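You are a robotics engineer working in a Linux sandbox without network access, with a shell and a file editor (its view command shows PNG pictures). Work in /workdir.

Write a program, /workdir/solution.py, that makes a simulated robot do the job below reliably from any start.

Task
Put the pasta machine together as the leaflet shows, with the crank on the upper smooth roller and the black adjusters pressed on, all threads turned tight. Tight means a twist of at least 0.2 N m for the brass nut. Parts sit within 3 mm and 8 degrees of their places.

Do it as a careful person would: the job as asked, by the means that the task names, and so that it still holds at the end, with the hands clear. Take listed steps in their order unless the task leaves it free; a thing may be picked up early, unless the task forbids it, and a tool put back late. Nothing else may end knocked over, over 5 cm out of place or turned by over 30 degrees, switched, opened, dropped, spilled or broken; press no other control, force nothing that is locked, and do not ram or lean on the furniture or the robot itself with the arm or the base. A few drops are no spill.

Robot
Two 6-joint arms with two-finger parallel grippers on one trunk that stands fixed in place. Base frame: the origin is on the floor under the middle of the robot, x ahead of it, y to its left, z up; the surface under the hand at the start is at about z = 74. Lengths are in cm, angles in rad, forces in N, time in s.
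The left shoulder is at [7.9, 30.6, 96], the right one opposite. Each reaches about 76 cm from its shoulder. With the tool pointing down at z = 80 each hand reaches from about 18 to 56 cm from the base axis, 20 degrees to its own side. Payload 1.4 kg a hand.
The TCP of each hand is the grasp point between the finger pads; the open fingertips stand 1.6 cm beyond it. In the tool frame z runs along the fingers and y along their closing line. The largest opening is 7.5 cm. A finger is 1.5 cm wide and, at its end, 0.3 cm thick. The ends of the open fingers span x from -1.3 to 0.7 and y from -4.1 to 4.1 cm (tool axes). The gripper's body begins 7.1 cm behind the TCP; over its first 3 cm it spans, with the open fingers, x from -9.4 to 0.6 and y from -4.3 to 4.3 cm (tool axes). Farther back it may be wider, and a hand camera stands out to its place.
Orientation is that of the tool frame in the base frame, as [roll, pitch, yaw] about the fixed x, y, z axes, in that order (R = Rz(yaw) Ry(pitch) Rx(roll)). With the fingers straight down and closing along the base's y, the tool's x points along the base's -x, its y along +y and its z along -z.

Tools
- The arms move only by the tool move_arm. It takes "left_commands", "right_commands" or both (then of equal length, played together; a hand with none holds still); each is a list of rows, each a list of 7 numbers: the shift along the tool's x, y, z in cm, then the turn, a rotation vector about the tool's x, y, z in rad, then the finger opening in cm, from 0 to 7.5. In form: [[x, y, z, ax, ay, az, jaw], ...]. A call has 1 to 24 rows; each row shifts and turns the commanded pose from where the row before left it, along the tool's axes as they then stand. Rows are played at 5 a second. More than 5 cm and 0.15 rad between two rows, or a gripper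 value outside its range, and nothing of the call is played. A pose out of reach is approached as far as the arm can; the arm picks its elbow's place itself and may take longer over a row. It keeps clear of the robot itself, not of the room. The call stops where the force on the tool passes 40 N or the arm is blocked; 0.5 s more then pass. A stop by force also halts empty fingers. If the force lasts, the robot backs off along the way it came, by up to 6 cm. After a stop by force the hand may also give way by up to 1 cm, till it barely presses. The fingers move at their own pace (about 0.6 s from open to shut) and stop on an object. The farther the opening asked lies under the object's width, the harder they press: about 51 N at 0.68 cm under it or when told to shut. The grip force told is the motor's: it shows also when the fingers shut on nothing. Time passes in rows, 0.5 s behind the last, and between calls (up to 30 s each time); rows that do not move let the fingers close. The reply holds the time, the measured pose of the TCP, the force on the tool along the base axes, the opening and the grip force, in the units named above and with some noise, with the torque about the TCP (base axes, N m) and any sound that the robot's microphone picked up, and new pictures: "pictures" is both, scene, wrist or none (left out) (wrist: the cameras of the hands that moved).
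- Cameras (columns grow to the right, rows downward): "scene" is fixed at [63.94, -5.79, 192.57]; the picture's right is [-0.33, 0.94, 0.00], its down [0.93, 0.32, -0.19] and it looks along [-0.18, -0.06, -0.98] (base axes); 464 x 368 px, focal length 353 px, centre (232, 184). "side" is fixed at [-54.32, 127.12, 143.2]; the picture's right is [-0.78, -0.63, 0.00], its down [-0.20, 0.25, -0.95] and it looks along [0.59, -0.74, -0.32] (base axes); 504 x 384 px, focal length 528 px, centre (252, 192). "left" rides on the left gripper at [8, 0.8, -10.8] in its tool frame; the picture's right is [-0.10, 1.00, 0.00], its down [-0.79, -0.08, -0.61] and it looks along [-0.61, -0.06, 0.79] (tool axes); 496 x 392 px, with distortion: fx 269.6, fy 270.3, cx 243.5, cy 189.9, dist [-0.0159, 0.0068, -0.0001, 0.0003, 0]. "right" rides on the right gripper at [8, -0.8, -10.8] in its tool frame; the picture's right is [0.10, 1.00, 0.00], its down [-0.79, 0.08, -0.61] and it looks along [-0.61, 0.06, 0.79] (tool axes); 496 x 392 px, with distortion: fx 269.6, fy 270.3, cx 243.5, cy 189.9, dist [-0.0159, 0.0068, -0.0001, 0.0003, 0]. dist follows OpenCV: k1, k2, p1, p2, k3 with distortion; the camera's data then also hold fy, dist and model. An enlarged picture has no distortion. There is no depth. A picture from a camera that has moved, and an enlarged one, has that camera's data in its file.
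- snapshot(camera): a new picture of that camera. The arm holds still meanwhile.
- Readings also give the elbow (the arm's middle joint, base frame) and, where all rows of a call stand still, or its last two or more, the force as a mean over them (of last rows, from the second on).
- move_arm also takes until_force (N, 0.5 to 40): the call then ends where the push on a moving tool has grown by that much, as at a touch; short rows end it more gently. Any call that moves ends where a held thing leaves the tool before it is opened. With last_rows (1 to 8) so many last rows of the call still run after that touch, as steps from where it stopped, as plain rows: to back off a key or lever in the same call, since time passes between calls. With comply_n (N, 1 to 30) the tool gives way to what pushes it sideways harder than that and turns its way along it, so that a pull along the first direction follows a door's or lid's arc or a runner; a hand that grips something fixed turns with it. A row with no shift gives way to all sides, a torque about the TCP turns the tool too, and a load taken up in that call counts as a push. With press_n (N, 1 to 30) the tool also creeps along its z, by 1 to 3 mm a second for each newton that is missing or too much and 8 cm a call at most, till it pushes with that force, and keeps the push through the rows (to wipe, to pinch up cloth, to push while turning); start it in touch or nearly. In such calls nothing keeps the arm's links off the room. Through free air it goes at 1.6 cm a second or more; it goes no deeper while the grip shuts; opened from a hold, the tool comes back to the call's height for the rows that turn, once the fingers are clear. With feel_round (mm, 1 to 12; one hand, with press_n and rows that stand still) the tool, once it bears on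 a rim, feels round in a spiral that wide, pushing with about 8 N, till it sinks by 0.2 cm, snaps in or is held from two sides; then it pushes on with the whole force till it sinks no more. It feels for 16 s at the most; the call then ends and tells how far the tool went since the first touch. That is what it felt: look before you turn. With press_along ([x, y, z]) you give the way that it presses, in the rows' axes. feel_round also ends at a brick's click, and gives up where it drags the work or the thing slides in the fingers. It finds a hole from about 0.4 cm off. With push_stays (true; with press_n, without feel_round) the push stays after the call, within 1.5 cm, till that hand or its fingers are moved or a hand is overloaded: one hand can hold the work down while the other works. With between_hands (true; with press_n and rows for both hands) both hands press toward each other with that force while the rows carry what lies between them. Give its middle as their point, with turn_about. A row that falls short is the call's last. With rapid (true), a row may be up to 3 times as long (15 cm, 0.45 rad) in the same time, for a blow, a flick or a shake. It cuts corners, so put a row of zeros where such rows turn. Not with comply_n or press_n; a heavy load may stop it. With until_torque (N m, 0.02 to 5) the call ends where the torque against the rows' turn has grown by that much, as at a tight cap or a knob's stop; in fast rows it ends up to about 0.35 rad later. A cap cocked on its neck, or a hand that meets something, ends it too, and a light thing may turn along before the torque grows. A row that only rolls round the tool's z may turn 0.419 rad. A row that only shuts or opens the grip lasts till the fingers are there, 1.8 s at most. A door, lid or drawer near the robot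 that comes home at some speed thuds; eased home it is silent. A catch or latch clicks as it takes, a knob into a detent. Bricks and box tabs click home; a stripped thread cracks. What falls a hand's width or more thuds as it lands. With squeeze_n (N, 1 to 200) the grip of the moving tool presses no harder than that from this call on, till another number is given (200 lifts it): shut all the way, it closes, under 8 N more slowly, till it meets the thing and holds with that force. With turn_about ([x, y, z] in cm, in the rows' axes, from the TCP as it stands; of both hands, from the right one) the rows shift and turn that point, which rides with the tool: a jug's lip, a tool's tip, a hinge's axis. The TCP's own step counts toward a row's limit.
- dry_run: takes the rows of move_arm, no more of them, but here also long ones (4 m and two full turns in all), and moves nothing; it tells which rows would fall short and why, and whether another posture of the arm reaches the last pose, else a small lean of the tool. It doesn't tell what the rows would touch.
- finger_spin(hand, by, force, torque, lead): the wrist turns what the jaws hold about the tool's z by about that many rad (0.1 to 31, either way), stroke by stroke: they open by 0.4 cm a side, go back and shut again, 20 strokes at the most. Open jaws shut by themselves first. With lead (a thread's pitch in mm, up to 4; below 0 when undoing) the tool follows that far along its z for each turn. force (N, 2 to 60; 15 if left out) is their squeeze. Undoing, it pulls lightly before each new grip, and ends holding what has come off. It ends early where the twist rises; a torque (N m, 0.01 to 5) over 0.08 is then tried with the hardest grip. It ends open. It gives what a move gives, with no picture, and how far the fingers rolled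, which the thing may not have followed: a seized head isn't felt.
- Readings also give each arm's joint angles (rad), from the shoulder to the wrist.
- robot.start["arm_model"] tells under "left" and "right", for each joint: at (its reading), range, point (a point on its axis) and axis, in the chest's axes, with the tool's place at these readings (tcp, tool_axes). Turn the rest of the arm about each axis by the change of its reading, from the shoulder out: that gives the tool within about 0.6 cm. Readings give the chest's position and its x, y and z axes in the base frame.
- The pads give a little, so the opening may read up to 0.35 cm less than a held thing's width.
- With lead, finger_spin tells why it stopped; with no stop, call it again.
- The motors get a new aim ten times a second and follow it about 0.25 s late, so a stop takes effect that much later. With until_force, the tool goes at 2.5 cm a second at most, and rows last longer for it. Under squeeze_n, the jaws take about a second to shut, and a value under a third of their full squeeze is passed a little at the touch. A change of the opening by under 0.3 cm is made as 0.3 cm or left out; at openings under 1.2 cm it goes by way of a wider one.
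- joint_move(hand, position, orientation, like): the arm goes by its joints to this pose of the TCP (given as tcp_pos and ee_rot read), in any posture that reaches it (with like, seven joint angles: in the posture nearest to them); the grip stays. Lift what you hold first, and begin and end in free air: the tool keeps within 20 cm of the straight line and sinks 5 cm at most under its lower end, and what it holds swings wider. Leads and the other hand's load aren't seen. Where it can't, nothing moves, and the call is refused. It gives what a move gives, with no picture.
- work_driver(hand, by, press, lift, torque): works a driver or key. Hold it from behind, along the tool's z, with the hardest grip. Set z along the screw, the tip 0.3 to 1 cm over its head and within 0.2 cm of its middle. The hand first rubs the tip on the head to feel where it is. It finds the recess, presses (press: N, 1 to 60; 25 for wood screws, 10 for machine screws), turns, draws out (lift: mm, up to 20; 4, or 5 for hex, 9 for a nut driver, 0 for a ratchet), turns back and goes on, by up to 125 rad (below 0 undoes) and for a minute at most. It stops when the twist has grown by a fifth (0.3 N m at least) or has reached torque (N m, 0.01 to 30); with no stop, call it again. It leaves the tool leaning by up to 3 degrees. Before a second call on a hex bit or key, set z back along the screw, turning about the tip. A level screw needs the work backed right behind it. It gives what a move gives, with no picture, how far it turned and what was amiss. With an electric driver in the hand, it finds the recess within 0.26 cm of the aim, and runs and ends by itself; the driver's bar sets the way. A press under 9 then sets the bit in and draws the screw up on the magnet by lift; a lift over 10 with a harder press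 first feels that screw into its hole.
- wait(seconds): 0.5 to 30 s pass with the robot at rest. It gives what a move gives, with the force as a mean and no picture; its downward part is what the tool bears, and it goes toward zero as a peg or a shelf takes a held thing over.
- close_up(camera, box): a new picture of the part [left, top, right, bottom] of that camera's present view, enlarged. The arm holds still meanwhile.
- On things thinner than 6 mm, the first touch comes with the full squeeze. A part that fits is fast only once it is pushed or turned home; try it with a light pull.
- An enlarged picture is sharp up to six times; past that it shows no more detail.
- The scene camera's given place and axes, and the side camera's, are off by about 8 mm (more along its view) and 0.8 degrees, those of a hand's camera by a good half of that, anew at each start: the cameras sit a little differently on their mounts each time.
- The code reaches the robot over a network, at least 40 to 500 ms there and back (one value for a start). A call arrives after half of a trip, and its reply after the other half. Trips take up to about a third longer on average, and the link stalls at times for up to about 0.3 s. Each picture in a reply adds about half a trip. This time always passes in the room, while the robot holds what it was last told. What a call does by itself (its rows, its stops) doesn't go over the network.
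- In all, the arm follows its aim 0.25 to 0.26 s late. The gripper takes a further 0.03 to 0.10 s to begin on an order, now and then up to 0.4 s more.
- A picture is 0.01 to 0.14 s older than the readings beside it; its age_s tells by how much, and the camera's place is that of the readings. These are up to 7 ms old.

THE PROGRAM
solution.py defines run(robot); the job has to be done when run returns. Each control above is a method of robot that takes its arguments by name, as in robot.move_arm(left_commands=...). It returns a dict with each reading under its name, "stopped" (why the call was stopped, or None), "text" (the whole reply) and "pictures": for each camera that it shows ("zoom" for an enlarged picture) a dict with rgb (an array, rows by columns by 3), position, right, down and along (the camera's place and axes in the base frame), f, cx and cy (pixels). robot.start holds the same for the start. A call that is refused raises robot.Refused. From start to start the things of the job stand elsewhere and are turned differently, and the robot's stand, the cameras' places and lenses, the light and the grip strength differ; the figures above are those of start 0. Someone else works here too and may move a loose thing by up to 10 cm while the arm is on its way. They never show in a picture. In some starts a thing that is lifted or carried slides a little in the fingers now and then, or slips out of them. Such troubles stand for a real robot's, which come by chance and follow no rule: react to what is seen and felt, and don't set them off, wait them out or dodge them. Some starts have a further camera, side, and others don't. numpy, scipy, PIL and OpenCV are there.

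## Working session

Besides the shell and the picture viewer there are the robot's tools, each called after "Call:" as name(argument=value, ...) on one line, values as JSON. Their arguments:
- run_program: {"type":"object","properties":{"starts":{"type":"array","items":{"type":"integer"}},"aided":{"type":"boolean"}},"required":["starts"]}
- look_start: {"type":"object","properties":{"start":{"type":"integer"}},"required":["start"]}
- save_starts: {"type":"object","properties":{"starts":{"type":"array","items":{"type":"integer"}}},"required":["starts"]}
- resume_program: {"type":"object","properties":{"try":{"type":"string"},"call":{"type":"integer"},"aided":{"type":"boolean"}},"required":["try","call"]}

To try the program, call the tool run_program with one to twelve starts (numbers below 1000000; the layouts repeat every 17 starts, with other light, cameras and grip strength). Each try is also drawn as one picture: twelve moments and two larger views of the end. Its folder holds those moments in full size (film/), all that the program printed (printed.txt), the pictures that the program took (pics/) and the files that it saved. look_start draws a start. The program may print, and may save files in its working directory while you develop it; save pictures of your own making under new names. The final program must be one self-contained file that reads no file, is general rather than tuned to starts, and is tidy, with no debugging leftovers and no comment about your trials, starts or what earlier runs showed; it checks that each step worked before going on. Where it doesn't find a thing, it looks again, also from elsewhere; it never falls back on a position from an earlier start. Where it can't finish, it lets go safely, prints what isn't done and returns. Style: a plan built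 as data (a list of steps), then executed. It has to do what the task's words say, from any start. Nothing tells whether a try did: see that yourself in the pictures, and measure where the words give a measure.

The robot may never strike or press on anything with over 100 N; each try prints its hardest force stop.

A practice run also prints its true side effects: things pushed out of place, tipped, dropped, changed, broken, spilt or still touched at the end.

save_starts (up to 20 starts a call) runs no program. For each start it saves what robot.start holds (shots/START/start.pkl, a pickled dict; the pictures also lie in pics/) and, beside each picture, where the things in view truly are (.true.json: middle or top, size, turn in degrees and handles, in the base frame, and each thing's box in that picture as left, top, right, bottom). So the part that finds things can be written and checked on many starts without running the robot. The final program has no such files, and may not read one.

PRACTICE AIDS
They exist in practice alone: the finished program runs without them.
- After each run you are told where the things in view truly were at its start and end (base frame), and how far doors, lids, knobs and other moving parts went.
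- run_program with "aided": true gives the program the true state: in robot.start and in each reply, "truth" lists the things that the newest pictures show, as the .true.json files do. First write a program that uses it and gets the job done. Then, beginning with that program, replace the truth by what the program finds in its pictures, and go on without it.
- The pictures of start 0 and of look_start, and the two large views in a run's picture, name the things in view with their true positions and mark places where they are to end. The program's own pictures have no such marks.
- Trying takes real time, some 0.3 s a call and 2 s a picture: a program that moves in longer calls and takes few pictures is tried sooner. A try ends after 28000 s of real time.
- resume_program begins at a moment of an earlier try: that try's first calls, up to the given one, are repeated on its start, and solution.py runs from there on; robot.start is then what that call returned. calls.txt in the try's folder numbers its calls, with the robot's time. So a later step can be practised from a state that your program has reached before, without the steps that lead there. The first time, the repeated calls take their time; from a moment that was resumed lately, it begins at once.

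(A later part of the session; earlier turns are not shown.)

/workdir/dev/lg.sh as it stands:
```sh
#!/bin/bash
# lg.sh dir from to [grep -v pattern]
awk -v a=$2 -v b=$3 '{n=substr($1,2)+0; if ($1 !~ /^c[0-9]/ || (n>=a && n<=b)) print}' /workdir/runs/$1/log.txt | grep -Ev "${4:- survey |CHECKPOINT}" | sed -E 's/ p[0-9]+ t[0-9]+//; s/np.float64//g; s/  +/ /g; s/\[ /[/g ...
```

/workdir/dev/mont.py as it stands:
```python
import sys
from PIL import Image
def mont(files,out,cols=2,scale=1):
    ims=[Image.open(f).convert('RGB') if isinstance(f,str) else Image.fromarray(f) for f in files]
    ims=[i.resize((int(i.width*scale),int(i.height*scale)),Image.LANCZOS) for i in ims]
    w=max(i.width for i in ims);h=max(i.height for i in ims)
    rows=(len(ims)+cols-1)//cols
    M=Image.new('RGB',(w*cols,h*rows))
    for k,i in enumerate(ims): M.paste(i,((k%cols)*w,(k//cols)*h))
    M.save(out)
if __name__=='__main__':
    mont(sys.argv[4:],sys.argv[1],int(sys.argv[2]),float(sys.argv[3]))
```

View /tmp/m.png

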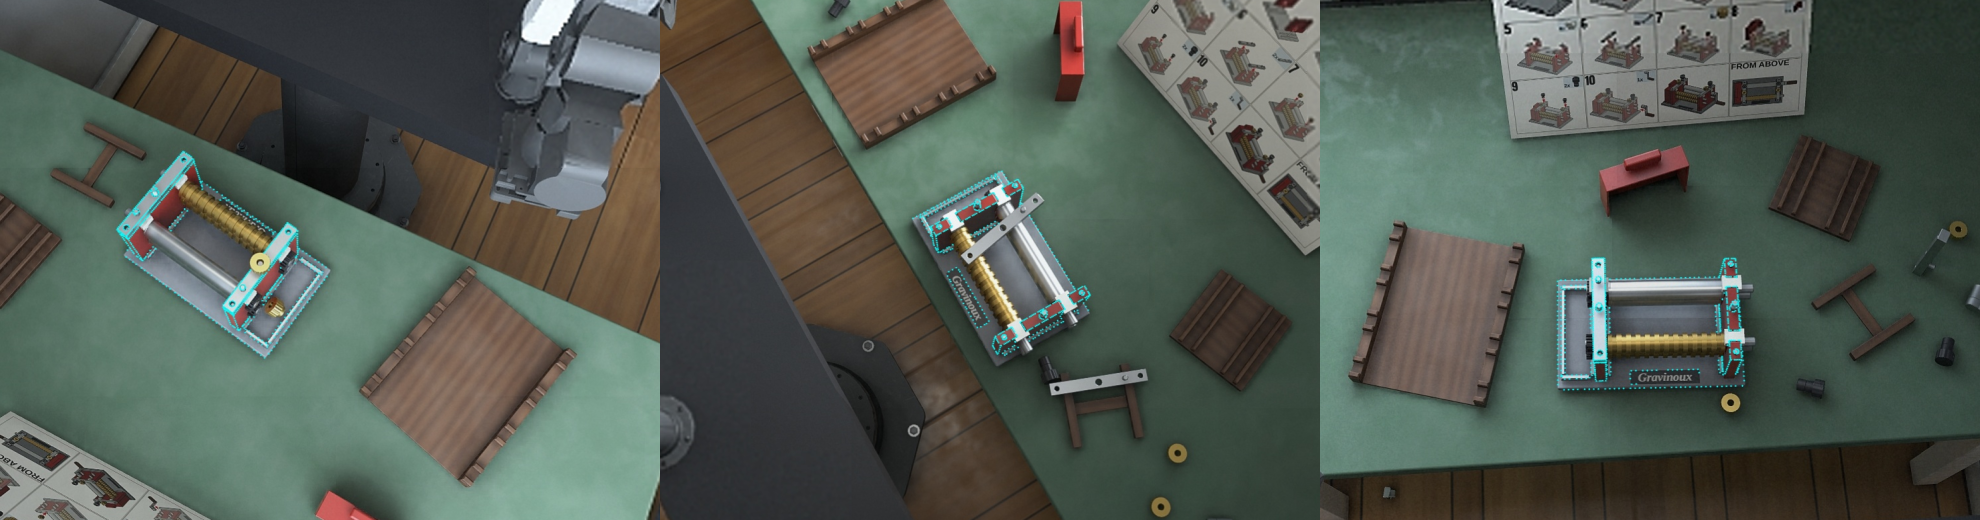

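```bash
cd /workdir; sed -n '/^def judge(/,$p' src/f_find.py; cat src/c_tground.py; sed -n '/^class Body/,/^def align/p' src/e_view.py
```

```text
def judge(view, kind, T, cov, others, widely=False):
    """Fits one thing into a view, starting at T, and rates how well edges and paint agree."""
    shape = kind.shape
    middle = apply(T, shape.centre)
    part = view.crop(middle, 1.4 * shape.radius + 1.5 + 1.5 * widely, max(14.0 + 12 * widely, 90 / shape.radius))
    near = [(s, P) for s, P in others if np.linalg.norm(apply(P, s.centre) - middle) < s.radius + shape.radius + 12]
    body = locate(part, shape, T, cov, middle, near, widely)
    paint = paint_match(part, shape, body.T, blockers=Solids(near))[0]
    shown = body.seen / max(1, len(part.visible(shape, body.T, Solids([(shape, body.T)]))))
    score = body.support * min(1.0, 0.2 + 0.35 * widely + paint) * min(1.0, 0.5 + shown) - 0.002 * body.where.strain
    return Sighting(kind, body.T, body.where.cov, score, paint)


def sweep(view, kind, rests, middle, level, reach):
    """The likeliest poses round a point over all headings and ways of resting, best first."""
    shape = kind.shape
    part = view.crop(middle, shape.radius * 1.2 + reach, max(3.0, min(12.0, 40 / shape.radius)))
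    scale, found = part.scale(middle), []
    blur = 3 if shape.radius * scale > 30 else 2
    for number, rest in rests:
        count = max(1, round(rest.turns * min(10.0, shape.radius * scale / (1.4 * blur))))
        for yaw in np.arange(count) * rest.turns / count:
            T = turn(EZ, yaw) @ rest.T
            centre = apply(T, shape.centre) + (0, 0, level)
            T = moved(T, part.on_level(part.project(middle), centre[2]) - centre + (0, 0, level))
            edges = shape.contour(apply(inv(T), part.T[:3, 3]))
            edges = edges[np.linspace(0, len(edges) - 1, 90).astype(int)]
            shifts, score = part.slide(*part.normals(apply(T, edges[:, :3]), edges[:, 3:] @ T[:3, :3].T), int(reach * scale) + blur, blur)
            score = score * (0.2 + paint_match(part, shape, T, shifts))
            k = score.argmax()
            step = part.on_level(part.project(middle) + shifts[k], centre[2]) - part.on_level(part.project(middle), centre[2])
            found.append((score[k], number, yaw, moved(T, step)))
    found.sort(key=lambda item: -item[0])
    kept = []
    for item in found:
        if all(item[1] != other[1] or abs(wrap(item[2] - other[2])) > 0.4 for other in kept) and item[0] > 0.75 * found[0][0]:
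            kept.append(item)
    return [(score, number, T) for score, number, _, T in kept]


def taken_up(view, placed):
    """The pixels that known things fill; where the base has changed its looks, something may lie on it."""
    return view.mask((s, T) for s, T in placed if s is not BASE.shape) | view.mask((s, T) for s, T in placed if s is BASE.shape) & ~view.changed


def judge_resting(view, kind, T, relief, others, sideways, yaw=10.0, more=0.0, widely=False):
    """Fits a thing that rests in about this way on whatever is under it."""
    cov = kind.rest_of(T).spread(T, sideways, yaw) + spread((0, 0, 0.3), (5, 5, 0)) * relief.bears(kind.shape, T) + more
    return judge(view, kind, relief.settle(kind.shape, T, view.T[:3, 3]), cov, others, widely)


def erase(view, placed):
    """Takes the paints of known things out of a view, so that nothing else is made of them."""
    for shape, T in placed:
        covered = cv2.dilate(taken_up(view, [(shape, T)]).astype(np.uint8), np.ones((3, 3))) > 0
        for paint in {*shape.paints, *([WHITE] if STEEL in shape.paints else [])}:
            view.paints[paint][covered] = 0


def search(view, kind, relief, others, wanted, allowed, on_table, every_rest=False):
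    """Up to `wanted` sightings of a kind among the pixels that `allowed` marks."""
    shape, level, view = kind.shape, relief.level, copy.copy(view)
    view.paints = view.paints.copy()
    shrink = max(1.0, view.scale(view.on_level(view.size / 2, level)) / 5)
    small = lambda image: cv2.resize(image, None, fx=1 / shrink, fy=1 / shrink, interpolation=cv2.INTER_AREA)
    grown = lambda mask: cv2.dilate(small(mask.astype(np.uint8) * 255), np.ones((3, 3))) > 0
    paint = small(view.paints[shape.paints[0]]) / 255 * small(allowed.astype(np.uint8))
    paint[grown(taken_up(view, [(s, T) for s, T in others if s.paints[0] != WOOD]))] = 0
    rests = list(enumerate(kind.rests if every_rest else kind.rests[:1]))
    found = []
    for _ in range(2 * wanted + 14):
        density = cv2.GaussianBlur(paint, (0, 0), 4 * kind.girth)
        y, x = np.unravel_index(density.argmax(), density.shape)
        if density[y, x] < 0.22 or sum(s.score > 0.7 for s in found) >= wanted:
            break
        middle = view.on_level((np.array([x, y]) + 0.5) * shrink, level + apply(kind.rests[0].T, shape.centre)[2])
        around = others + [(shape, s.T) for s in found if s.score > 0.6]
        guesses = [g for g in sweep(view, kind, rests, middle, level, max(1.2, 0.85 * shape.radius))[:2 + len(rests)] if g[0] > 0.3]
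        tries = [judge_resting(view, kind, T, relief, around, 1.5) for _, _, T in guesses]
        for sighting, (rough, _, _) in zip(tries, guesses):
            sighting.score = max(sighting.score, min(0.55, 0.7 * rough) * (sighting.paint > 0.4))
        best = max(tries, key=lambda s: s.score, default=None)
        if best is not None and kind.rest_of(best.T).turns > 4:
            best = max(best, judge_resting(view, kind, reversed_pose(best.T, best.centre), relief, around, 1.0), key=lambda s: s.score)
        cv2.circle(paint, (int(x), int(y)), round(5 * max(1.5, 0.4 * shape.radius)), 0, -1)
        if best is not None and best.score > 0.4 and on_table(best.centre) and view.marks(allowed, apply(best.T, shape.spots)).mean() > 0.3:
            found.append(best)
            if best.score > 0.6:
                paint[grown(view.mask([(shape, best.T)]))] = 0
            if best.score > 0.68:
                erase(view, [(shape, best.T)])
    kept = []
    for sighting in sorted(found, key=lambda s: -s.score):
        taken = Solids([(s, T) for s, T in others if s.paints[0] != WOOD] + [(shape, s.T) for s in kept])
        if np.mean(taken.distance(apply(sighting.T, shape.spots)) < 0) < 0.3:
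            kept.append(sighting)
    return kept[:wanted]
# ---------------------------------------------------------------- maps of the table

class Chart:
    """A raster over the table."""

    CELL, ORIGIN, SIZE = 0.25, np.array([10.0, -75.0]), (340, 600)

    def cells(self, points):
        return np.round((points[..., :2] - self.ORIGIN) / self.CELL).astype(np.int32)

    def paint(self, raster, points, value):
        cv2.fillConvexPoly(raster, cv2.convexHull(self.cells(points)[:, ::-1]), float(value))

    def read(self, raster, points):
        cells = np.clip(self.cells(points), 0, np.array(self.SIZE) - 1)
        return raster[cells[..., 0], cells[..., 1]]


class Relief(Chart):
    """The heights of the table and of the low things on which a fallen part can come to lie."""

    def __init__(self, level, placed=()):
        self.level, self.heights = level, np.full(self.SIZE, level, np.float32)
        for hull in sorted((apply(T, hull) for shape, T in placed for hull in shape.hulls), key=lambda hull: hull[:, 2].max()):
            if hull[:, 2].max() < level + 3.4:
                self.paint(self.heights, hull, hull[:, 2].max())

    def under(self, shape, T):
        """Points of a shape and the heights under them; a graze at its rim does not count."""
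        points, centre = apply(T, shape.skin), apply(T, shape.centre)
        inward = unit((centre - points) * (1, 1, 0) + 1e-6)
        return points, np.minimum(self.read(self.heights, points), self.read(self.heights, points + 0.4 * inward))

    def sunk(self, shape, T):
        points, heights = self.under(shape, T)
        return max(0.0, np.percentile(heights - points[:, 2], 98) - 0.3)

    def bears(self, shape, T):
        return self.under(shape, T)[1].max() > self.level + 0.1

    def settle(self, shape, T, eye):
        """The pose, about the same for this eye, in which a shape rests on what is under it."""
        for _ in range(2 * int(self.bears(shape, T))):
            (points, heights), centre = self.under(shape, T), apply(T, shape.centre)
            levers = np.column_stack([np.ones(len(points)), (points - centre)[:, :2]])
            rise, a, b = linprog((1, 0, 0), -levers, points[:, 2] - heights, bounds=[(None, None)] + 2 * [(-0.035 * shape.radius, 0.035 * shape.radius)]).x
            T = nudge(T, np.concatenate([(eye - centre) * rise / (eye - centre)[2], (b, -a, 0)]), centre)
        return T
class Body:
    """A shape in a fit. Its pose is an Unknown (or fixed), possibly given relative to a carrier Unknown."""

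    def __init__(self, shape, where, carrier=None, matched=True):
        self.shape, self.where, self.carrier, self.matched = shape, where, carrier, matched
        self.support, self.seen = 0.0, 0

    @property
    def T(self):
        own = self.where.T if isinstance(self.where, Unknown) else self.where
        return own if self.carrier is None else self.carrier.T @ own


def edge_rows(view, camera, body, edges, reach, columns):
    """Residuals (pixels), clearness and Jacobian of one body's edge points in one view."""
    T = body.T
    points = apply(T, edges[:, :3])
    pixels, normals = view.normals(points, edges[:, 3:] @ T[:3, :3].T)
    residual, clear = view.match(pixels, normals, reach)
    local = (points - view.T[:3, 3]) @ view.T[:3, :3]
    g = normals * view.f / local[:, 2:]
    g = np.hstack([g, -(g * local[:, :2]).sum(1, keepdims=True) / local[:, 2:]]) @ view.T[:3, :3].T
    J = np.zeros((len(points), 6 * len(columns)))

    def add(unknown, gradient, at):
        if unknown in columns:
            k = 6 * columns.index(unknown)
            J[:, k:k + 6] += np.hstack([gradient, np.cross(at - unknown.pivot, gradient)])

    add(camera, -g, points)
    add(body.carrier, g, points)
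    outer = np.eye(4) if body.carrier is None else body.carrier.T
    if isinstance(body.where, Unknown):
        add(body.where, g @ outer[:3, :3], apply(inv(outer), points))
    return residual, clear * view.inside(pixels, 1), J


def fit(views, bodies, reaches=(8, 5, 3, 3, 2)):
    """Moves the unknown poses till the bodies' edges lie on the pictures' edges.

    views holds (view, camera): camera is the Unknown that carries the view, or None for a known one."""
    columns = []
    for unknown in [c for _, c in views] + [b.where for b in bodies] + [b.carrier for b in bodies]:
        if isinstance(unknown, Unknown) and unknown not in columns:
            columns.append(unknown)
    mounts = [None if camera is None else inv(camera.T) @ view.T for view, camera in views]
    prior = np.zeros((6 * len(columns),) * 2)
    for k, unknown in enumerate(columns):
        prior[6 * k:6 * k + 6, 6 * k:6 * k + 6] = unknown.info
    H, pairs = prior, []
    for turn_number, reach in enumerate(reaches):
        if turn_number % 2 == 0:
            blockers = Solids((b.shape, b.T) for b in bodies)
            pairs = [(v, c, b, v.visible(b.shape, b.T, blockers)) for v, c in views for b in bodies if b.matched]
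            pairs = [p for p in pairs if len(p[3])]
        if not pairs:
            break
        rows = [edge_rows(v, c, b, e, reach, columns) for v, c, b, e in pairs]
        residual, clear, J = (np.concatenate(part) for part in zip(*rows))
        noise = np.concatenate([np.full(len(e), 1.5 + 0.06 * v.scale(apply(b.T, b.shape.centre))) for v, _, b, e in pairs])
        offsets = np.concatenate([unknown.offset for unknown in columns])
        step = np.zeros(len(offsets))
        for width in (1.0, 0.6, 0.4):
            weight = clear / (1 + ((residual - J @ step) / max(0.8, width * reach * 0.6)) ** 2) ** 2 / noise ** 2
            H = prior + J.T @ (J * weight[:, None])
            step = np.linalg.solve(H, J.T @ (weight * residual) - prior @ offsets)
        for k, unknown in enumerate(columns):
            unknown.T = nudge(unknown.T, step[6 * k:6 * k + 6], unknown.pivot)
        for (view, camera), mount in zip(views, mounts):
            if camera is not None:
                view.T = camera.T @ mount
    cov = np.linalg.inv(H)
    for k, unknown in enumerate(columns):
        unknown.cov = cov[6 * k:6 * k + 6, 6 * k:6 * k + 6]
    for body in bodies:
        agree = []
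        for view, camera, b, edges in pairs:
            if b is body:
                width = 1.0 + 0.025 * view.scale(apply(b.T, b.shape.centre))
                residual, clear, _ = edge_rows(view, camera, b, edges, math.ceil(1.5 * width), [])
                agree.append(np.minimum(1, 2 * clear) * np.exp(-0.5 * (residual / width) ** 2))
        body.seen = sum(map(len, agree))
        body.support = float(np.concatenate(agree).mean()) if agree else 0.0
    return columns, cov


def breed(view, points, directions, cov, centre, unseen, count):
    """Unlike nudges of edge points, drawn from a prior and bred by how well they agree with the picture; the best first."""
    bins = view.bins(view.normals(points, directions)[1])
    unseen = np.pad(unseen[1:-1, 1:-1], 1, constant_values=True)
    random, root = np.random.default_rng(0), np.linalg.cholesky(cov)
    draws = np.vstack([np.zeros(6), 1.2 * random.standard_normal((2500, 6))])
    for blur, stir in ((6, 0.3), (4, 0.15), (3, 0.08), (2, 0)):
        steps = draws @ root.T
        turned = (points - centre) @ Rotation.from_rotvec(steps[:, 3:]).as_matrix().transpose(0, 2, 1)
        pixels = view.project(turned + (centre + steps[:, :3])[:, None])
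        x, y = np.moveaxis(np.clip(np.round(pixels), 0, view.size - 1).astype(int), 2, 0)
        score = np.where(unseen[y, x], 0.35, view.response(blur)[bins, y, x]).mean(1) - 0.003 * (draws ** 2).sum(1)
        order, kept = np.argsort(-score)[:300], []
        while len(order) and len(kept) < (24 if stir else count):
            kept.append(order[0])
            order = order[np.linalg.norm(pixels[order, ::4] - pixels[order[0], ::4], axis=2).max(1) > 2.5 * blur]
        draws = np.repeat(draws[kept], 50, 0) + stir * random.standard_normal((50 * len(kept), 6)) * random.random((50 * len(kept), 1)) * 1.5
    return steps[kept]


def scatter(view, shape, T, cov, centre, others):
    """Poses of a shape, round T, from which a fit is worth starting."""
    edges = view.visible(shape, T, Solids([(shape, T)]), 100, -80)
    if len(edges) < 10:
        return []
    nearer = [(s, P) for s, P in others if np.linalg.norm(apply(P, s.centre) - view.T[:3, 3]) < np.linalg.norm(centre - view.T[:3, 3]) - s.radius / 3]
    return [nudge(T, step, centre) for step in breed(view, apply(T, edges[:, :3]), edges[:, 3:] @ T[:3, :3].T, cov, centre, view.mask(nearer), 6)]


def camera_starts(view, cov, marks, hiding):
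    """Poses of the camera, round its present one, from which a fit of known bodies is worth starting."""
    stated, eye, blockers = view.T, view.T[:3, 3], Solids((b.shape, b.T) for b in marks + hiding)
    sets = [(b, view.visible(b.shape, b.T, blockers, 130)) for b in marks if b.matched]
    points = np.vstack([apply(b.T, e[:, :3]) for b, e in sets])
    directions = np.vstack([e[:, 3:] @ b.T[:3, :3].T for b, e in sets])
    if len(points) < 20:
        return []
    points, directions = points[::1 + len(points) // 220], directions[::1 + len(points) // 220]
    middle, unseen = points.mean(0), view.mask((b.shape, b.T) for b in hiding if b.carrier)
    across = stated[:3, :2].T @ np.hstack([-np.eye(3), skew(middle - eye)]) * view.scale(middle)
    doubt, seeds = math.sqrt(np.linalg.eigvalsh(across @ cov @ across.T).max()), [stated]
    if doubt > 9:
        roll, ranked = math.sqrt(stated[:3, 2] @ cov[3:, 3:] @ stated[:3, 2]), []
        gain = cov @ across.T @ np.linalg.inv(across @ cov @ across.T)
        for angle in np.linspace(-2.5, 2.5, 1 + 2 * round(roll / DEG)) * roll * (roll > 0.5 * DEG):
            view.T = nudge(stated, np.concatenate([[0, 0, 0], unit(middle - eye) * angle]))
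            shifts, score = view.slide(*view.normals(points, directions), int(min(3.5 * doubt + 4, 180)), 6)
            ranked.append((score.max(), nudge(view.T, gain @ shifts[score.argmax()])))
        seeds = [T for _, T in sorted(ranked, key=lambda item: -item[0])[:2]] + seeds * int(doubt < 16)
        cov = cov - (1 - (8 / doubt) ** 2) * gain @ across @ cov
    starts = []
    for view.T in seeds:
        steps = breed(view, points, directions, cov, view.T[:3, 3], unseen, 6 // len(seeds) + 1)
        starts += [inv(nudge(np.eye(4), step, view.T[:3, 3])) @ view.T for step in steps]
    view.T = stated
    return starts


def align(view, camera, marks, hiding):
```

```bash
cd /workdir; sed -n '/    def rows/,$p' src/i_arm.py | sed -n '12,125p'; grep -c . runs/046_start79/calls.txt; sed -n '451,457p' runs/046_start79/calls.txt | cut -c1-200
```

```text
                self.command = after
        return rows

    def still(self, count):
        return [[0, 0, 0, 0, 0, 0, self.jaw]] * count

    def halted(self, reply):
        """After a stop the commands of both arms start afresh at about the read poses."""
        for arm in (self, self.partner):
            arm.command, arm.adrift = read_pose(reply, arm.hand), True
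            arm.note(reply)

    def play(self, rows, **options):
        for first in range(0, len(rows), 24):
            reply = self.robot.move_arm(**{self.hand + "_commands": rows[first:first + 24]}, **options)
            self.heard, self.calls = self.heard + str(reply.get("heard", "")), self.calls + 1
            if reply["stopped"]:
                trace("stopped", self.hand, reply["stopped"])
                self.halted(reply)
                if "left the tool" in reply["stopped"]:
                    self.note(self.robot.wait(seconds=1.0))
                return False
            self.adrift |= "out of reach" in reply["text"]
        self.note(reply)
        return True

    def anchor(self):
        """Sets the commanded pose, which creeps off its reckoning over many calls, to a known one; needs free air."""
        here = self.kin.forward(self.read)
        for T in (self.command, here)[int(gap(self.command, here)[0] > 3):]:
            try:
                reply = self.robot.joint_move(hand=self.hand, position=T[:3, 3].tolist(),
                                              orientation=Rotation.from_matrix(T[:3, :3]).as_euler("xyz").tolist())
            except self.robot.Refused:
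                continue
            self.command, self.adrift, self.calls = T, False, 0
            return self.note(reply)

    def follow(self, path, free=True, rest=1, force=(0, 0, 0), point=None):
        """Moves along true joint angles; in free air the outcome teaches the friction model."""
        aims, way = self.aims(path, force, point)
        before = self.q
        done = self.play(self.rows(aims) + self.still(rest))
        if done and free and not self.adrift:
            extra = self.torque_for(self.read, EZ * self.load)
            own = self.kin.holding_torque(self.read) + extra
            lead = self.aim - self.read - extra / STIFFNESS
            record("friction", self.hand, self.read, way, own, lead, self.friction.lead(way, own), self.q - before, path[-1] - self.q, len(path), rest)
            self.friction.learn(self.read, way, own, lead)
        return done

    def line(self, goal, step, start=None):
        start = self.tool if start is None else start
        distance, angle = gap(start, goal)
        count = math.ceil(max(distance, 25 * angle, 0.01) / step)
        shares = np.arange(1, count + 1) / count
        if count > 1:
            shares = np.concatenate([[0.25 / count], shares[:-1], [1 - 0.3 / count, 1]])
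        return list(self.kin.solve(np.array([between(start, goal, s) for s in shares]))[0])

    def glide(self, goal, step=1.5, **options):
        return self.follow(self.line(goal, step), **options)

    def miss(self, goal, point=(0, 0, 0)):
        """From a point of the tool frame to where it would be at the goal."""
        return apply(goal, point) - apply(self.tool, point)

    def reach(self, goal, tolerance, point=(0, 0, 0), tries=3, step=1.0):
        """Glides to a pose through free air, and again while a point of the tool misses its place by too much."""
        for _ in range(tries):
            if not self.glide(goal, step):
                raise Trouble(f"the {self.hand} hand met something")
            record("reach", self.hand, self.miss(goal, point))
            if np.linalg.norm(self.miss(goal, point)) < tolerance:
                break

    def relax(self):
        """Brings the command back to where the arm is, so that it presses on nothing."""
        self.play(self.rows([(self.aim + self.read) / 2, self.read]))

    def grip(self, opening, **options):
        self.jaw = float(np.clip(opening, 0, WIDEST))
        return self.play(self.still(2), **options)


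def play_together(rows):
    """Plays rows for both arms at once."""
    length = max(map(len, rows.values())) + 2
    rows = {arm: own + arm.still(length - len(own)) for arm, own in rows.items()}
    leader = next(iter(rows))
    for first in range(0, length, 24):
        reply = leader.robot.move_arm(**{arm.hand + "_commands": own[first:first + 24] for arm, own in rows.items()})
        if reply["stopped"]:
            return leader.halted(reply)
    for arm in rows:
        arm.note(reply)
1708
451 794.7 s move_arm
452 796.5 s move_arm
453 797.5 s move_arm
454 804.1 s move_arm
455 805.1 s move_arm
456 806.3 s move_arm
457 808.3 s move_arm
```

```bash
cd /workdir; for p in 78:576 79:830 77:1035 77:571; do s=${p%:*}; c=${p#*:}; bash dev/lg.sh 046_start$s $((c-12)) $((c+42)) | grep -E "thing|pick|TROUBLE|TEXT|rivals" | cut -c1-140; echo; done; python3 dev/mont.py /tmp/m.png 4 0.8 runs/046_start79/ov/04{14,50,86}_top_bar.jpg runs/046_start78/ov/05[67]*_top_bar.jpg runs/046_start79/ov/082*_top_bar.jpg runs/046_start77/ov/102*_top_bar.jpg runs/046_start79/ov/06{36,55}_top_bar.jpg
```

```text
c565 rivals [((.66), (.51), (.15), 0)]
c565 thing top bar score .57 [-1.41 1.2 .22] turn .6 [65.43 -6.98 75.27]
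c565 pick right top bar off 1.86 .6 room .58 margin .63
c567 rivals [((.8), (.92), .0, 0)]
c567 thing top bar score .83 [1.56 -.83 -.3] turn .1 [66.99 -7.81 74.97]
c567 pick right top bar off 1.80 .1 room -.20 margin .13
c569 rivals [((.69), (.5), (.04), 0)]
c569 thing top bar score .73 [-.84 .22 .21] turn 3.0 [66.15 -7.59 75.17]
c569 pick right top bar off .74 3.0 room .47 margin .56
c576 TROUBLE the fingers missed the top bar 
c604 rivals [((.84), (.9), (.21), 0)]
c604 thing top bar score .58 [-.69 -1.55 -.8] turn .9 [66.54 -8.39 75.23]
c604 pick right top bar off 1.87 .9 room -.41 margin .35
c606 rivals [((.89), (1.0), .0, 1), ((.5), (1.0), .0, 0), ((.45), (1.0), (.29), 0), ((.85), (1.0), .0, 1), ((.89), (1.0), .0, 1), ((.85), (1
c606 thing top bar score .89 [-.32 -0. -.23] turn 1.5 [42.66 -17.04 75.88]
c606 pick right top bar off .43 1.5 room .66 margin .63

c821 rivals [((.77), (.75), (.18), 3), ((.89), (1.0), .0, 0), ((.83), (1.0), .0, 0), ((.18), (.0), .0, 1), ((.19), (.0), .0, 1), ((.17), (.0
c821 thing top bar score .89 [.45 -.27 .22] turn 177.7 [59.55 -42.51 75.39]
c821 pick right top bar off 2.37 177.7 room -24.84 margin -.97
c823 rivals [((.87), (.99), .0, 0), ((.85), (.99), .0, 0), ((.85), (.99), .0, 0), ((.52), (.82), .0, 1), ((.48), (.76), .0, 1), ((.52), (.81
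c823 thing top bar score .87 [.25 -.12 -.2] turn 3.7 [59.8 -42.63 75.18]
c823 pick right top bar off .30 3.7 room .66 margin .56
c830 TROUBLE the fingers missed the top bar 
c861 rivals [((.73), (.72), (.25), 3), ((.9), (1.0), .0, 0), ((.82), (1.0), .0, 0), ((.18), (.0), .0, 1), ((.45), (.73), .0, 1), ((.18), (.0
c861 thing top bar score .90 [.4 -.2 .16] turn 177.6 [59.53 -42.43 75.32]
c861 pick right top bar off 2.42 177.6 room -24.89 margin -.97
c863 rivals [((.85), (1.0), .0, 0), ((.85), (1.0), .0, 0), ((.83), (1.0), .0, 0), ((.17), (.0), .0, 1), ((.2), (.0), .0, 1), ((.19), (.0), .
c863 thing top bar score .85 [.07 -.14 .06] turn .4 [59.6 -42.57 75.38]
c863 pick right top bar off .17 .4 room .98 margin .37

c1029 rivals [((.53), (.39), .0, 4)]
c1029 thing top bar score .70 [.28 .13 -.04] turn 1.1 [50.59 -33. 80.53]
c1029 pick right top bar off .38 1.1 room 2.67 margin .36
c1035 TROUBLE the fingers missed the top bar 
c1051 TROUBLE no hand can get at the top bar 

c563 rivals [((-.06), (.0), (1.7), 0), ((.14), (.16), (1.28), 0), ((.29), (.32), (1.21), 0)]
c563 thing ribbed roller score .56 [.81 3.4 .78] turn 1.3 [50.23 33.57 78.6]
c563 pick left ribbed roller off 3.58 1.3 room 1.06 margin .14
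c565 rivals [((.51), (.71), .0, 0), ((.28), (.3), (1.17), 0), ((.47), (.73), (1.04), 0)]
c565 thing ribbed roller score .58 [.61 .14 -.19] turn .8 [50.85 33.7 78.4]
c565 pick left ribbed roller off .65 .8 room .99 margin .16
c571 TROUBLE the fingers missed the ribbed roller 
c601 rivals [((.34), (.49), .0, 0), ((.36), (.51), .0, 0), ((.2), (.44), .0, 0), ((.36), (.51), .0, 0)]
c601 thing ribbed roller score .45 [-4.34 .79 -.32] turn 43.1 [35.13 2.89 76.57]
c601 pick left ribbed roller off 4.93 43.1 room .88 margin 1.10
c602 TEXT ['heard: thud, thud, thud'] 'thud, thud, thud'
c603 rivals [((.09), (.0), .0, 0), ((-.12), (.0), (1.61), 0), ((.03), (.0), (1.02), 0)]
c603 thing ribbed roller score .15 [-.41 -.1 -.1] turn 2.2 [34.72 2.8 76.47]
c603 TROUBLE the ribbed roller is not where it was 
```

View /tmp/m.png

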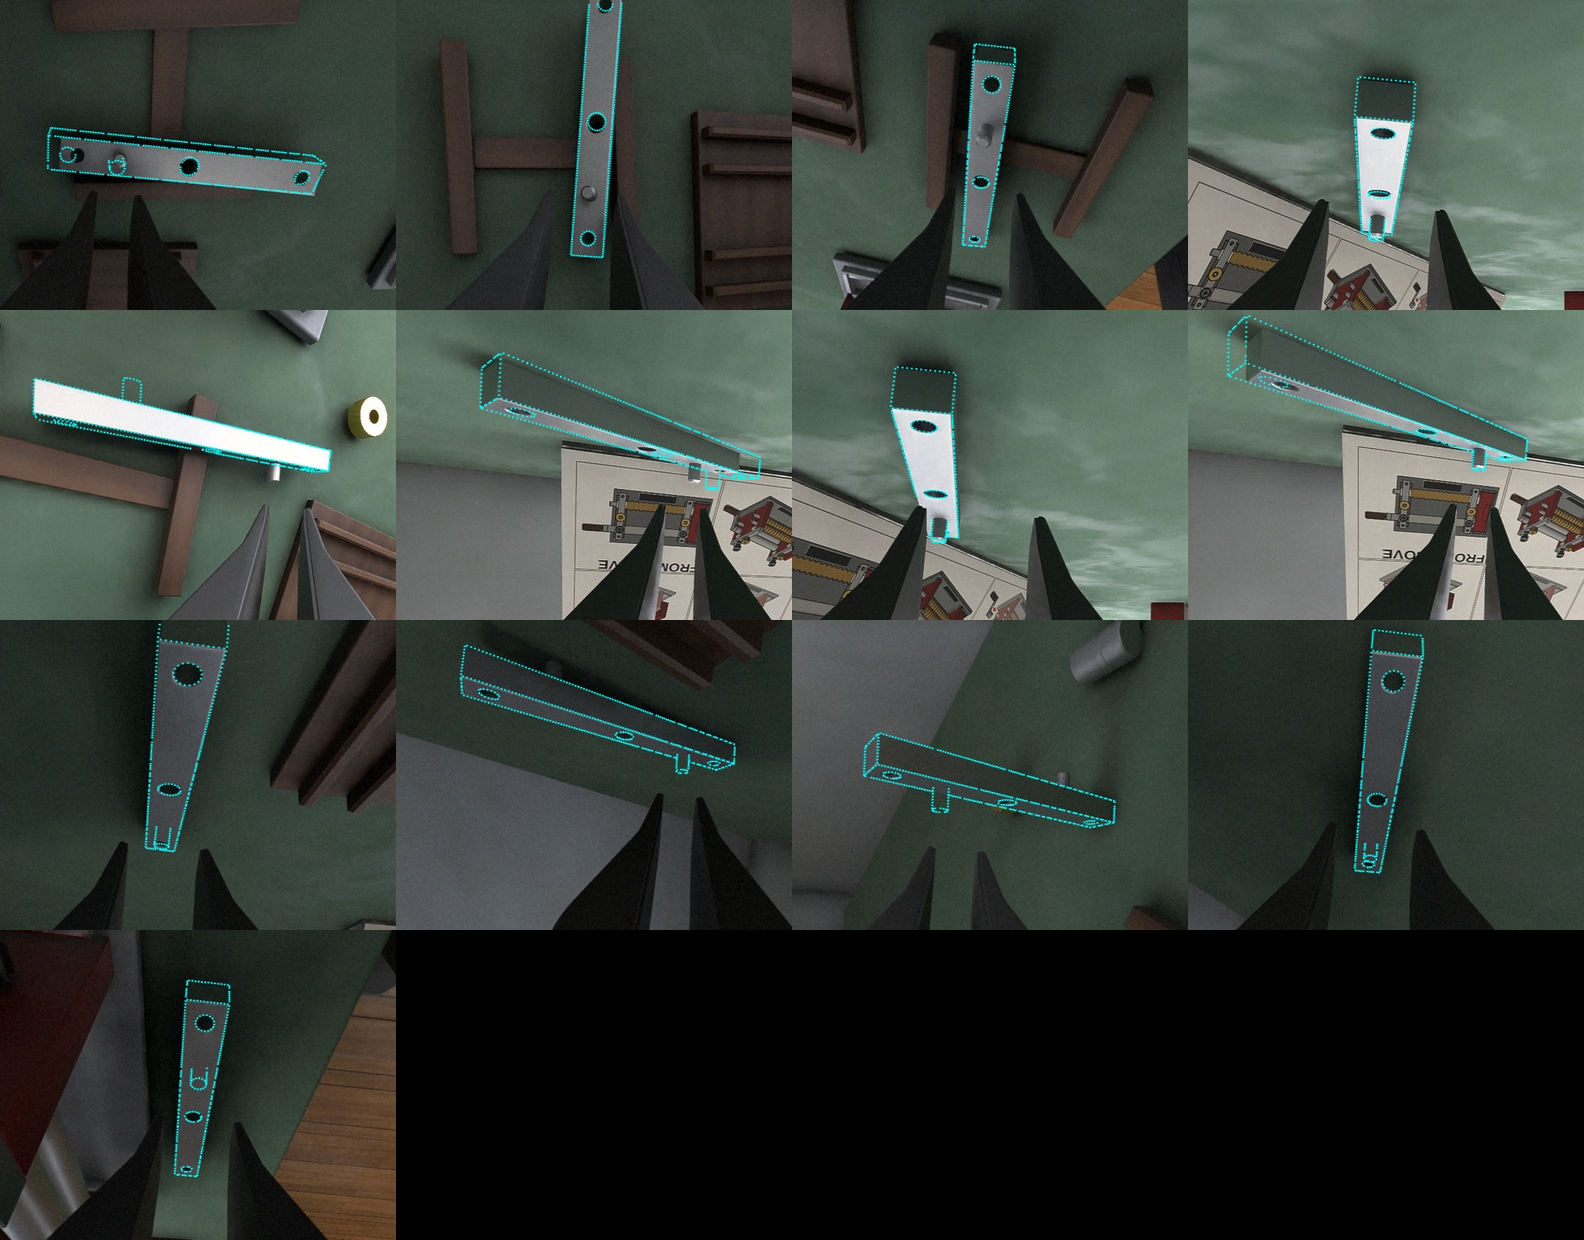

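```bash
cd /workdir/dev; sed -n 1,14p t_dbg.py; sed -n '/^class Unknown/,/^class Body/p' ../src/e_view.py | head -24; sed -n '/^class Shape/,/^class Solids/p' ../src/c_shape.py | grep -n "def \|\"\"\""; sed -n '/^def \(block\|nut\|adjuster\)_shape/,/^$/p' ../src/d_parts.py; sed -n '/^def spread/,/^$/p' ../src/a_geom.py
```

```text
import sys; runs=sys.argv[1:]; sys.argv=sys.argv[:1]
exec(open('t_sv.py').read())
import lib; lib.trace=lambda *a: None
for r in runs:
    t0=time.time(); w,v=replay(r); o=w.outline; print(report(w,int(r.split('start')[1])), o.min(0).round(), o.max(0).round(), '%.0fs'%(time.time()-t0))
class Unknown:
    """A pose to be estimated: its prior mean and information about a centre, and the present estimate."""

    def __init__(self, T, cov, centre=None):
        self.prior, self.T = T, T
        self.centre = T[:3, 3].copy() if centre is None else np.array(centre, float)
        self.cov = np.array(cov, float)
        self.info = np.linalg.inv(self.cov)

    @property
    def offset(self):
        return offset_of(self.T, self.prior, self.centre)

    @property
    def strain(self):
        return self.offset @ self.info @ self.offset

    @property
    def pivot(self):
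        return apply(self.T @ inv(self.prior), self.centre)


def spread(shifts, turns, R=None):
    """Covariance from standard deviations in cm and degrees along the axes R."""
2:    """A rigid body as boxes and cylinders (for hiding and clearance) and sampled edges (for matching)."""
4:    def __init__(self, spacing=0.2):
8:    def tint(self, paint, x=0.0, y=0.0, z=0.0):
9:        """A grid of points at which pictures show this paint."""
14:    def block(self, x, y, z):
19:    def line(self, a, b, n1, n2, count=None, soft=False):
20:        """An edge between faces with these normals; a soft (rounded) one shows only against the background."""
28:    def prism(self, axis, outline, low, high, caps=(True, True), sides=True, soft=False):
29:        """Edges of a counter-clockwise outline drawn out along an axis."""
42:    def box(self, x, y, z, **which):
46:    def circle(self, axis, centre, level, radius, n1=(0, 1), n2=(1, 0), soft=False):
47:        """A rim; the normals of its two faces are given as (radial, axial)."""
57:    def rod(self, axis, centre, low, high, radius, rims=(True, True), outline=True, bevel=0.0):
70:    def hole(self, axis, centre, level, radius, sign=1):
73:    def finish(self):
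90:    def surface(self, spacing):
91:        """Points over the solids, close enough together for clearance checks."""
102:    def contour(self, eye):
103:        """Points and directions of the edges that face an eye at this place (in the shape's own frame)."""
def block_shape(long=1.2, inner=0.73, waist=0.6, wide=0.94, tall=1.91, under=1.0, foot=0.71):
    """Origin under the middle; x across the frame that it straddles."""
    half = [(long, -wide), (long, wide), (inner, wide), (inner, waist)]
    half += [(-x, y) for x, y in half[:1:-1]]
    outline = half + [(-x, -y) for x, y in half]
    s = Shape(0.08).prism(2, outline, under, tall, (False, True), False)
    s.box((-foot, foot), (-waist, waist), (0, under), caps=(True, False)).block((-long, long), (-waist, waist), (under, tall))
    for side in (-1, 1):
        x = sorted((side * inner, side * long))
        s.box(x, (-wide, wide), (under, tall), caps=(False, False))
        s.line((side * long, -wide, under), (side * long, wide, under), side * EX, -EZ)
    return s.tint(WHITE, (-0.8, 0, 0.8), (-0.3, 0.3), tall).finish()

def nut_shape(neck=0.8, neck_r=0.8, radius=1.22, tall=1.9, bore=0.42):
    s = Shape(0.08).rod(2, (0, 0), 0, neck, neck_r, (True, False)).rod(2, (0, 0), neck, tall, radius)
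    return s.hole(2, (0, 0), tall, bore).hole(2, (0, 0), 0, bore, -1).tint(BRASS, (-0.6, 0.6), (-0.6, 0.6), 1.5).finish()

def adjuster_shape(stem=2.0, stem_r=0.75, radius=1.15, tall=3.4):
    """Origin at the mouth of the socket; z toward the knob."""
    s = Shape(0.08).rod(2, (0, 0), 0, stem, stem_r, (True, False)).rod(2, (0, 0), stem, tall, radius)
    return s.tint(BLACK, 0, 0, (0.4, 1.2)).tint(BLACK, (-0.5, 0.5), (-0.5, 0.5), 2.8).finish()
```

```bash
cd /workdir/dev; cat t_pin.py 2>/dev/null | head -3; grep -n "def load_view" -A14 t_cal.py | head -30; cat t_d.py | head -12; cat build.py
```

```text
15:def load_view(f):
16-    d=pickle.load(open(f,'rb')); v=View.__new__(View); v.rgb=cv2.imdecode(d['rgb'],1); v.f,v.c,v.size,v.T=d['f'],d['c'],d['size'],d['T']; v.maps={}; v.paints=None; return v
17-def looks(run):
18-    L=[l.split() for l in open(f'../runs/{run}/log.txt') if ' sight ' in l]; R=[a for a in recs(run) if a[0]=='sight']; out={}
19-    for l,a in zip(L,R):
20-        if a[1]: out[int(l[0][1:])]=a
21-    return out
22-def first_state(run): return restore(sorted(glob.glob(f'../runs/{run}/state_*.pkl'),key=lambda f:int(f.split('_')[-1][:-4]))[0])
23-def broad(run):
24-    w=first_state(run); res=[]
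25-    for c,a in list(looks(run).items())[:12]:
26-        v=load_view(f'../runs/{run}/ov/{c:04d}_machine.pkl'); v.T=a[2]; arm=w.arms[a[1][0]]
27-        others=[(hand_shape(7.5),v.T@inv(arm.mount))]; t0=time.time()
28-        body=Body(BASE.shape,Unknown(np.eye(4),spread(.6,2.0),(0,0,4))); best=None
29-        for T in [np.eye(4)]+scatter(v,BASE.shape,np.eye(4),spread(.5,1.8),np.array([0,0,4.]),others):
import sys; args=sys.argv[1:]; sys.argv=sys.argv[:1]
exec(open('t_sv.py').read())
import lib; lib.trace=lambda *a: None
s=open('/workdir/src/f_find.py').read()
s=s[s.index('def search('):].replace("        cv2.circle(paint,","        if kind is %s: print(every_rest,middle.round(1),'dens %%.2f'%%density[y,x],[round(float(g[0]),2) for g in guesses],[(t.centre.round(1).tolist(),round(heading(t.T)/DEG),round(float(t.score),2)) for t in tries],on_table(middle))\n        cv2.circle(paint,"%args[1])
exec(s,lib.__dict__)
_tt=World.table_top
def tt(s,v):
    a=_tt(s,v); im=v.rgb.copy(); im[~a]//=3; save(cv2.resize(im,None,fx=.3,fy=.3,interpolation=cv2.INTER_AREA),'/tmp/allowed_%s.png'%args[0][-2:]); return a
World.table_top=tt
w,v=replay(args[0],int(args[2]) if len(args)>2 else 0)
#!/usr/bin/env python3
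"""build.py [extra files...]: concatenates src/*.py (+extras) into solution.py"""
import sys,glob
fs=sorted(glob.glob('/workdir/src/*.py'))+sys.argv[1:]
open('/workdir/solution.py','w').write('\n\n\n'.join(open(f).read().strip('\n') for f in fs)+'\n')
```

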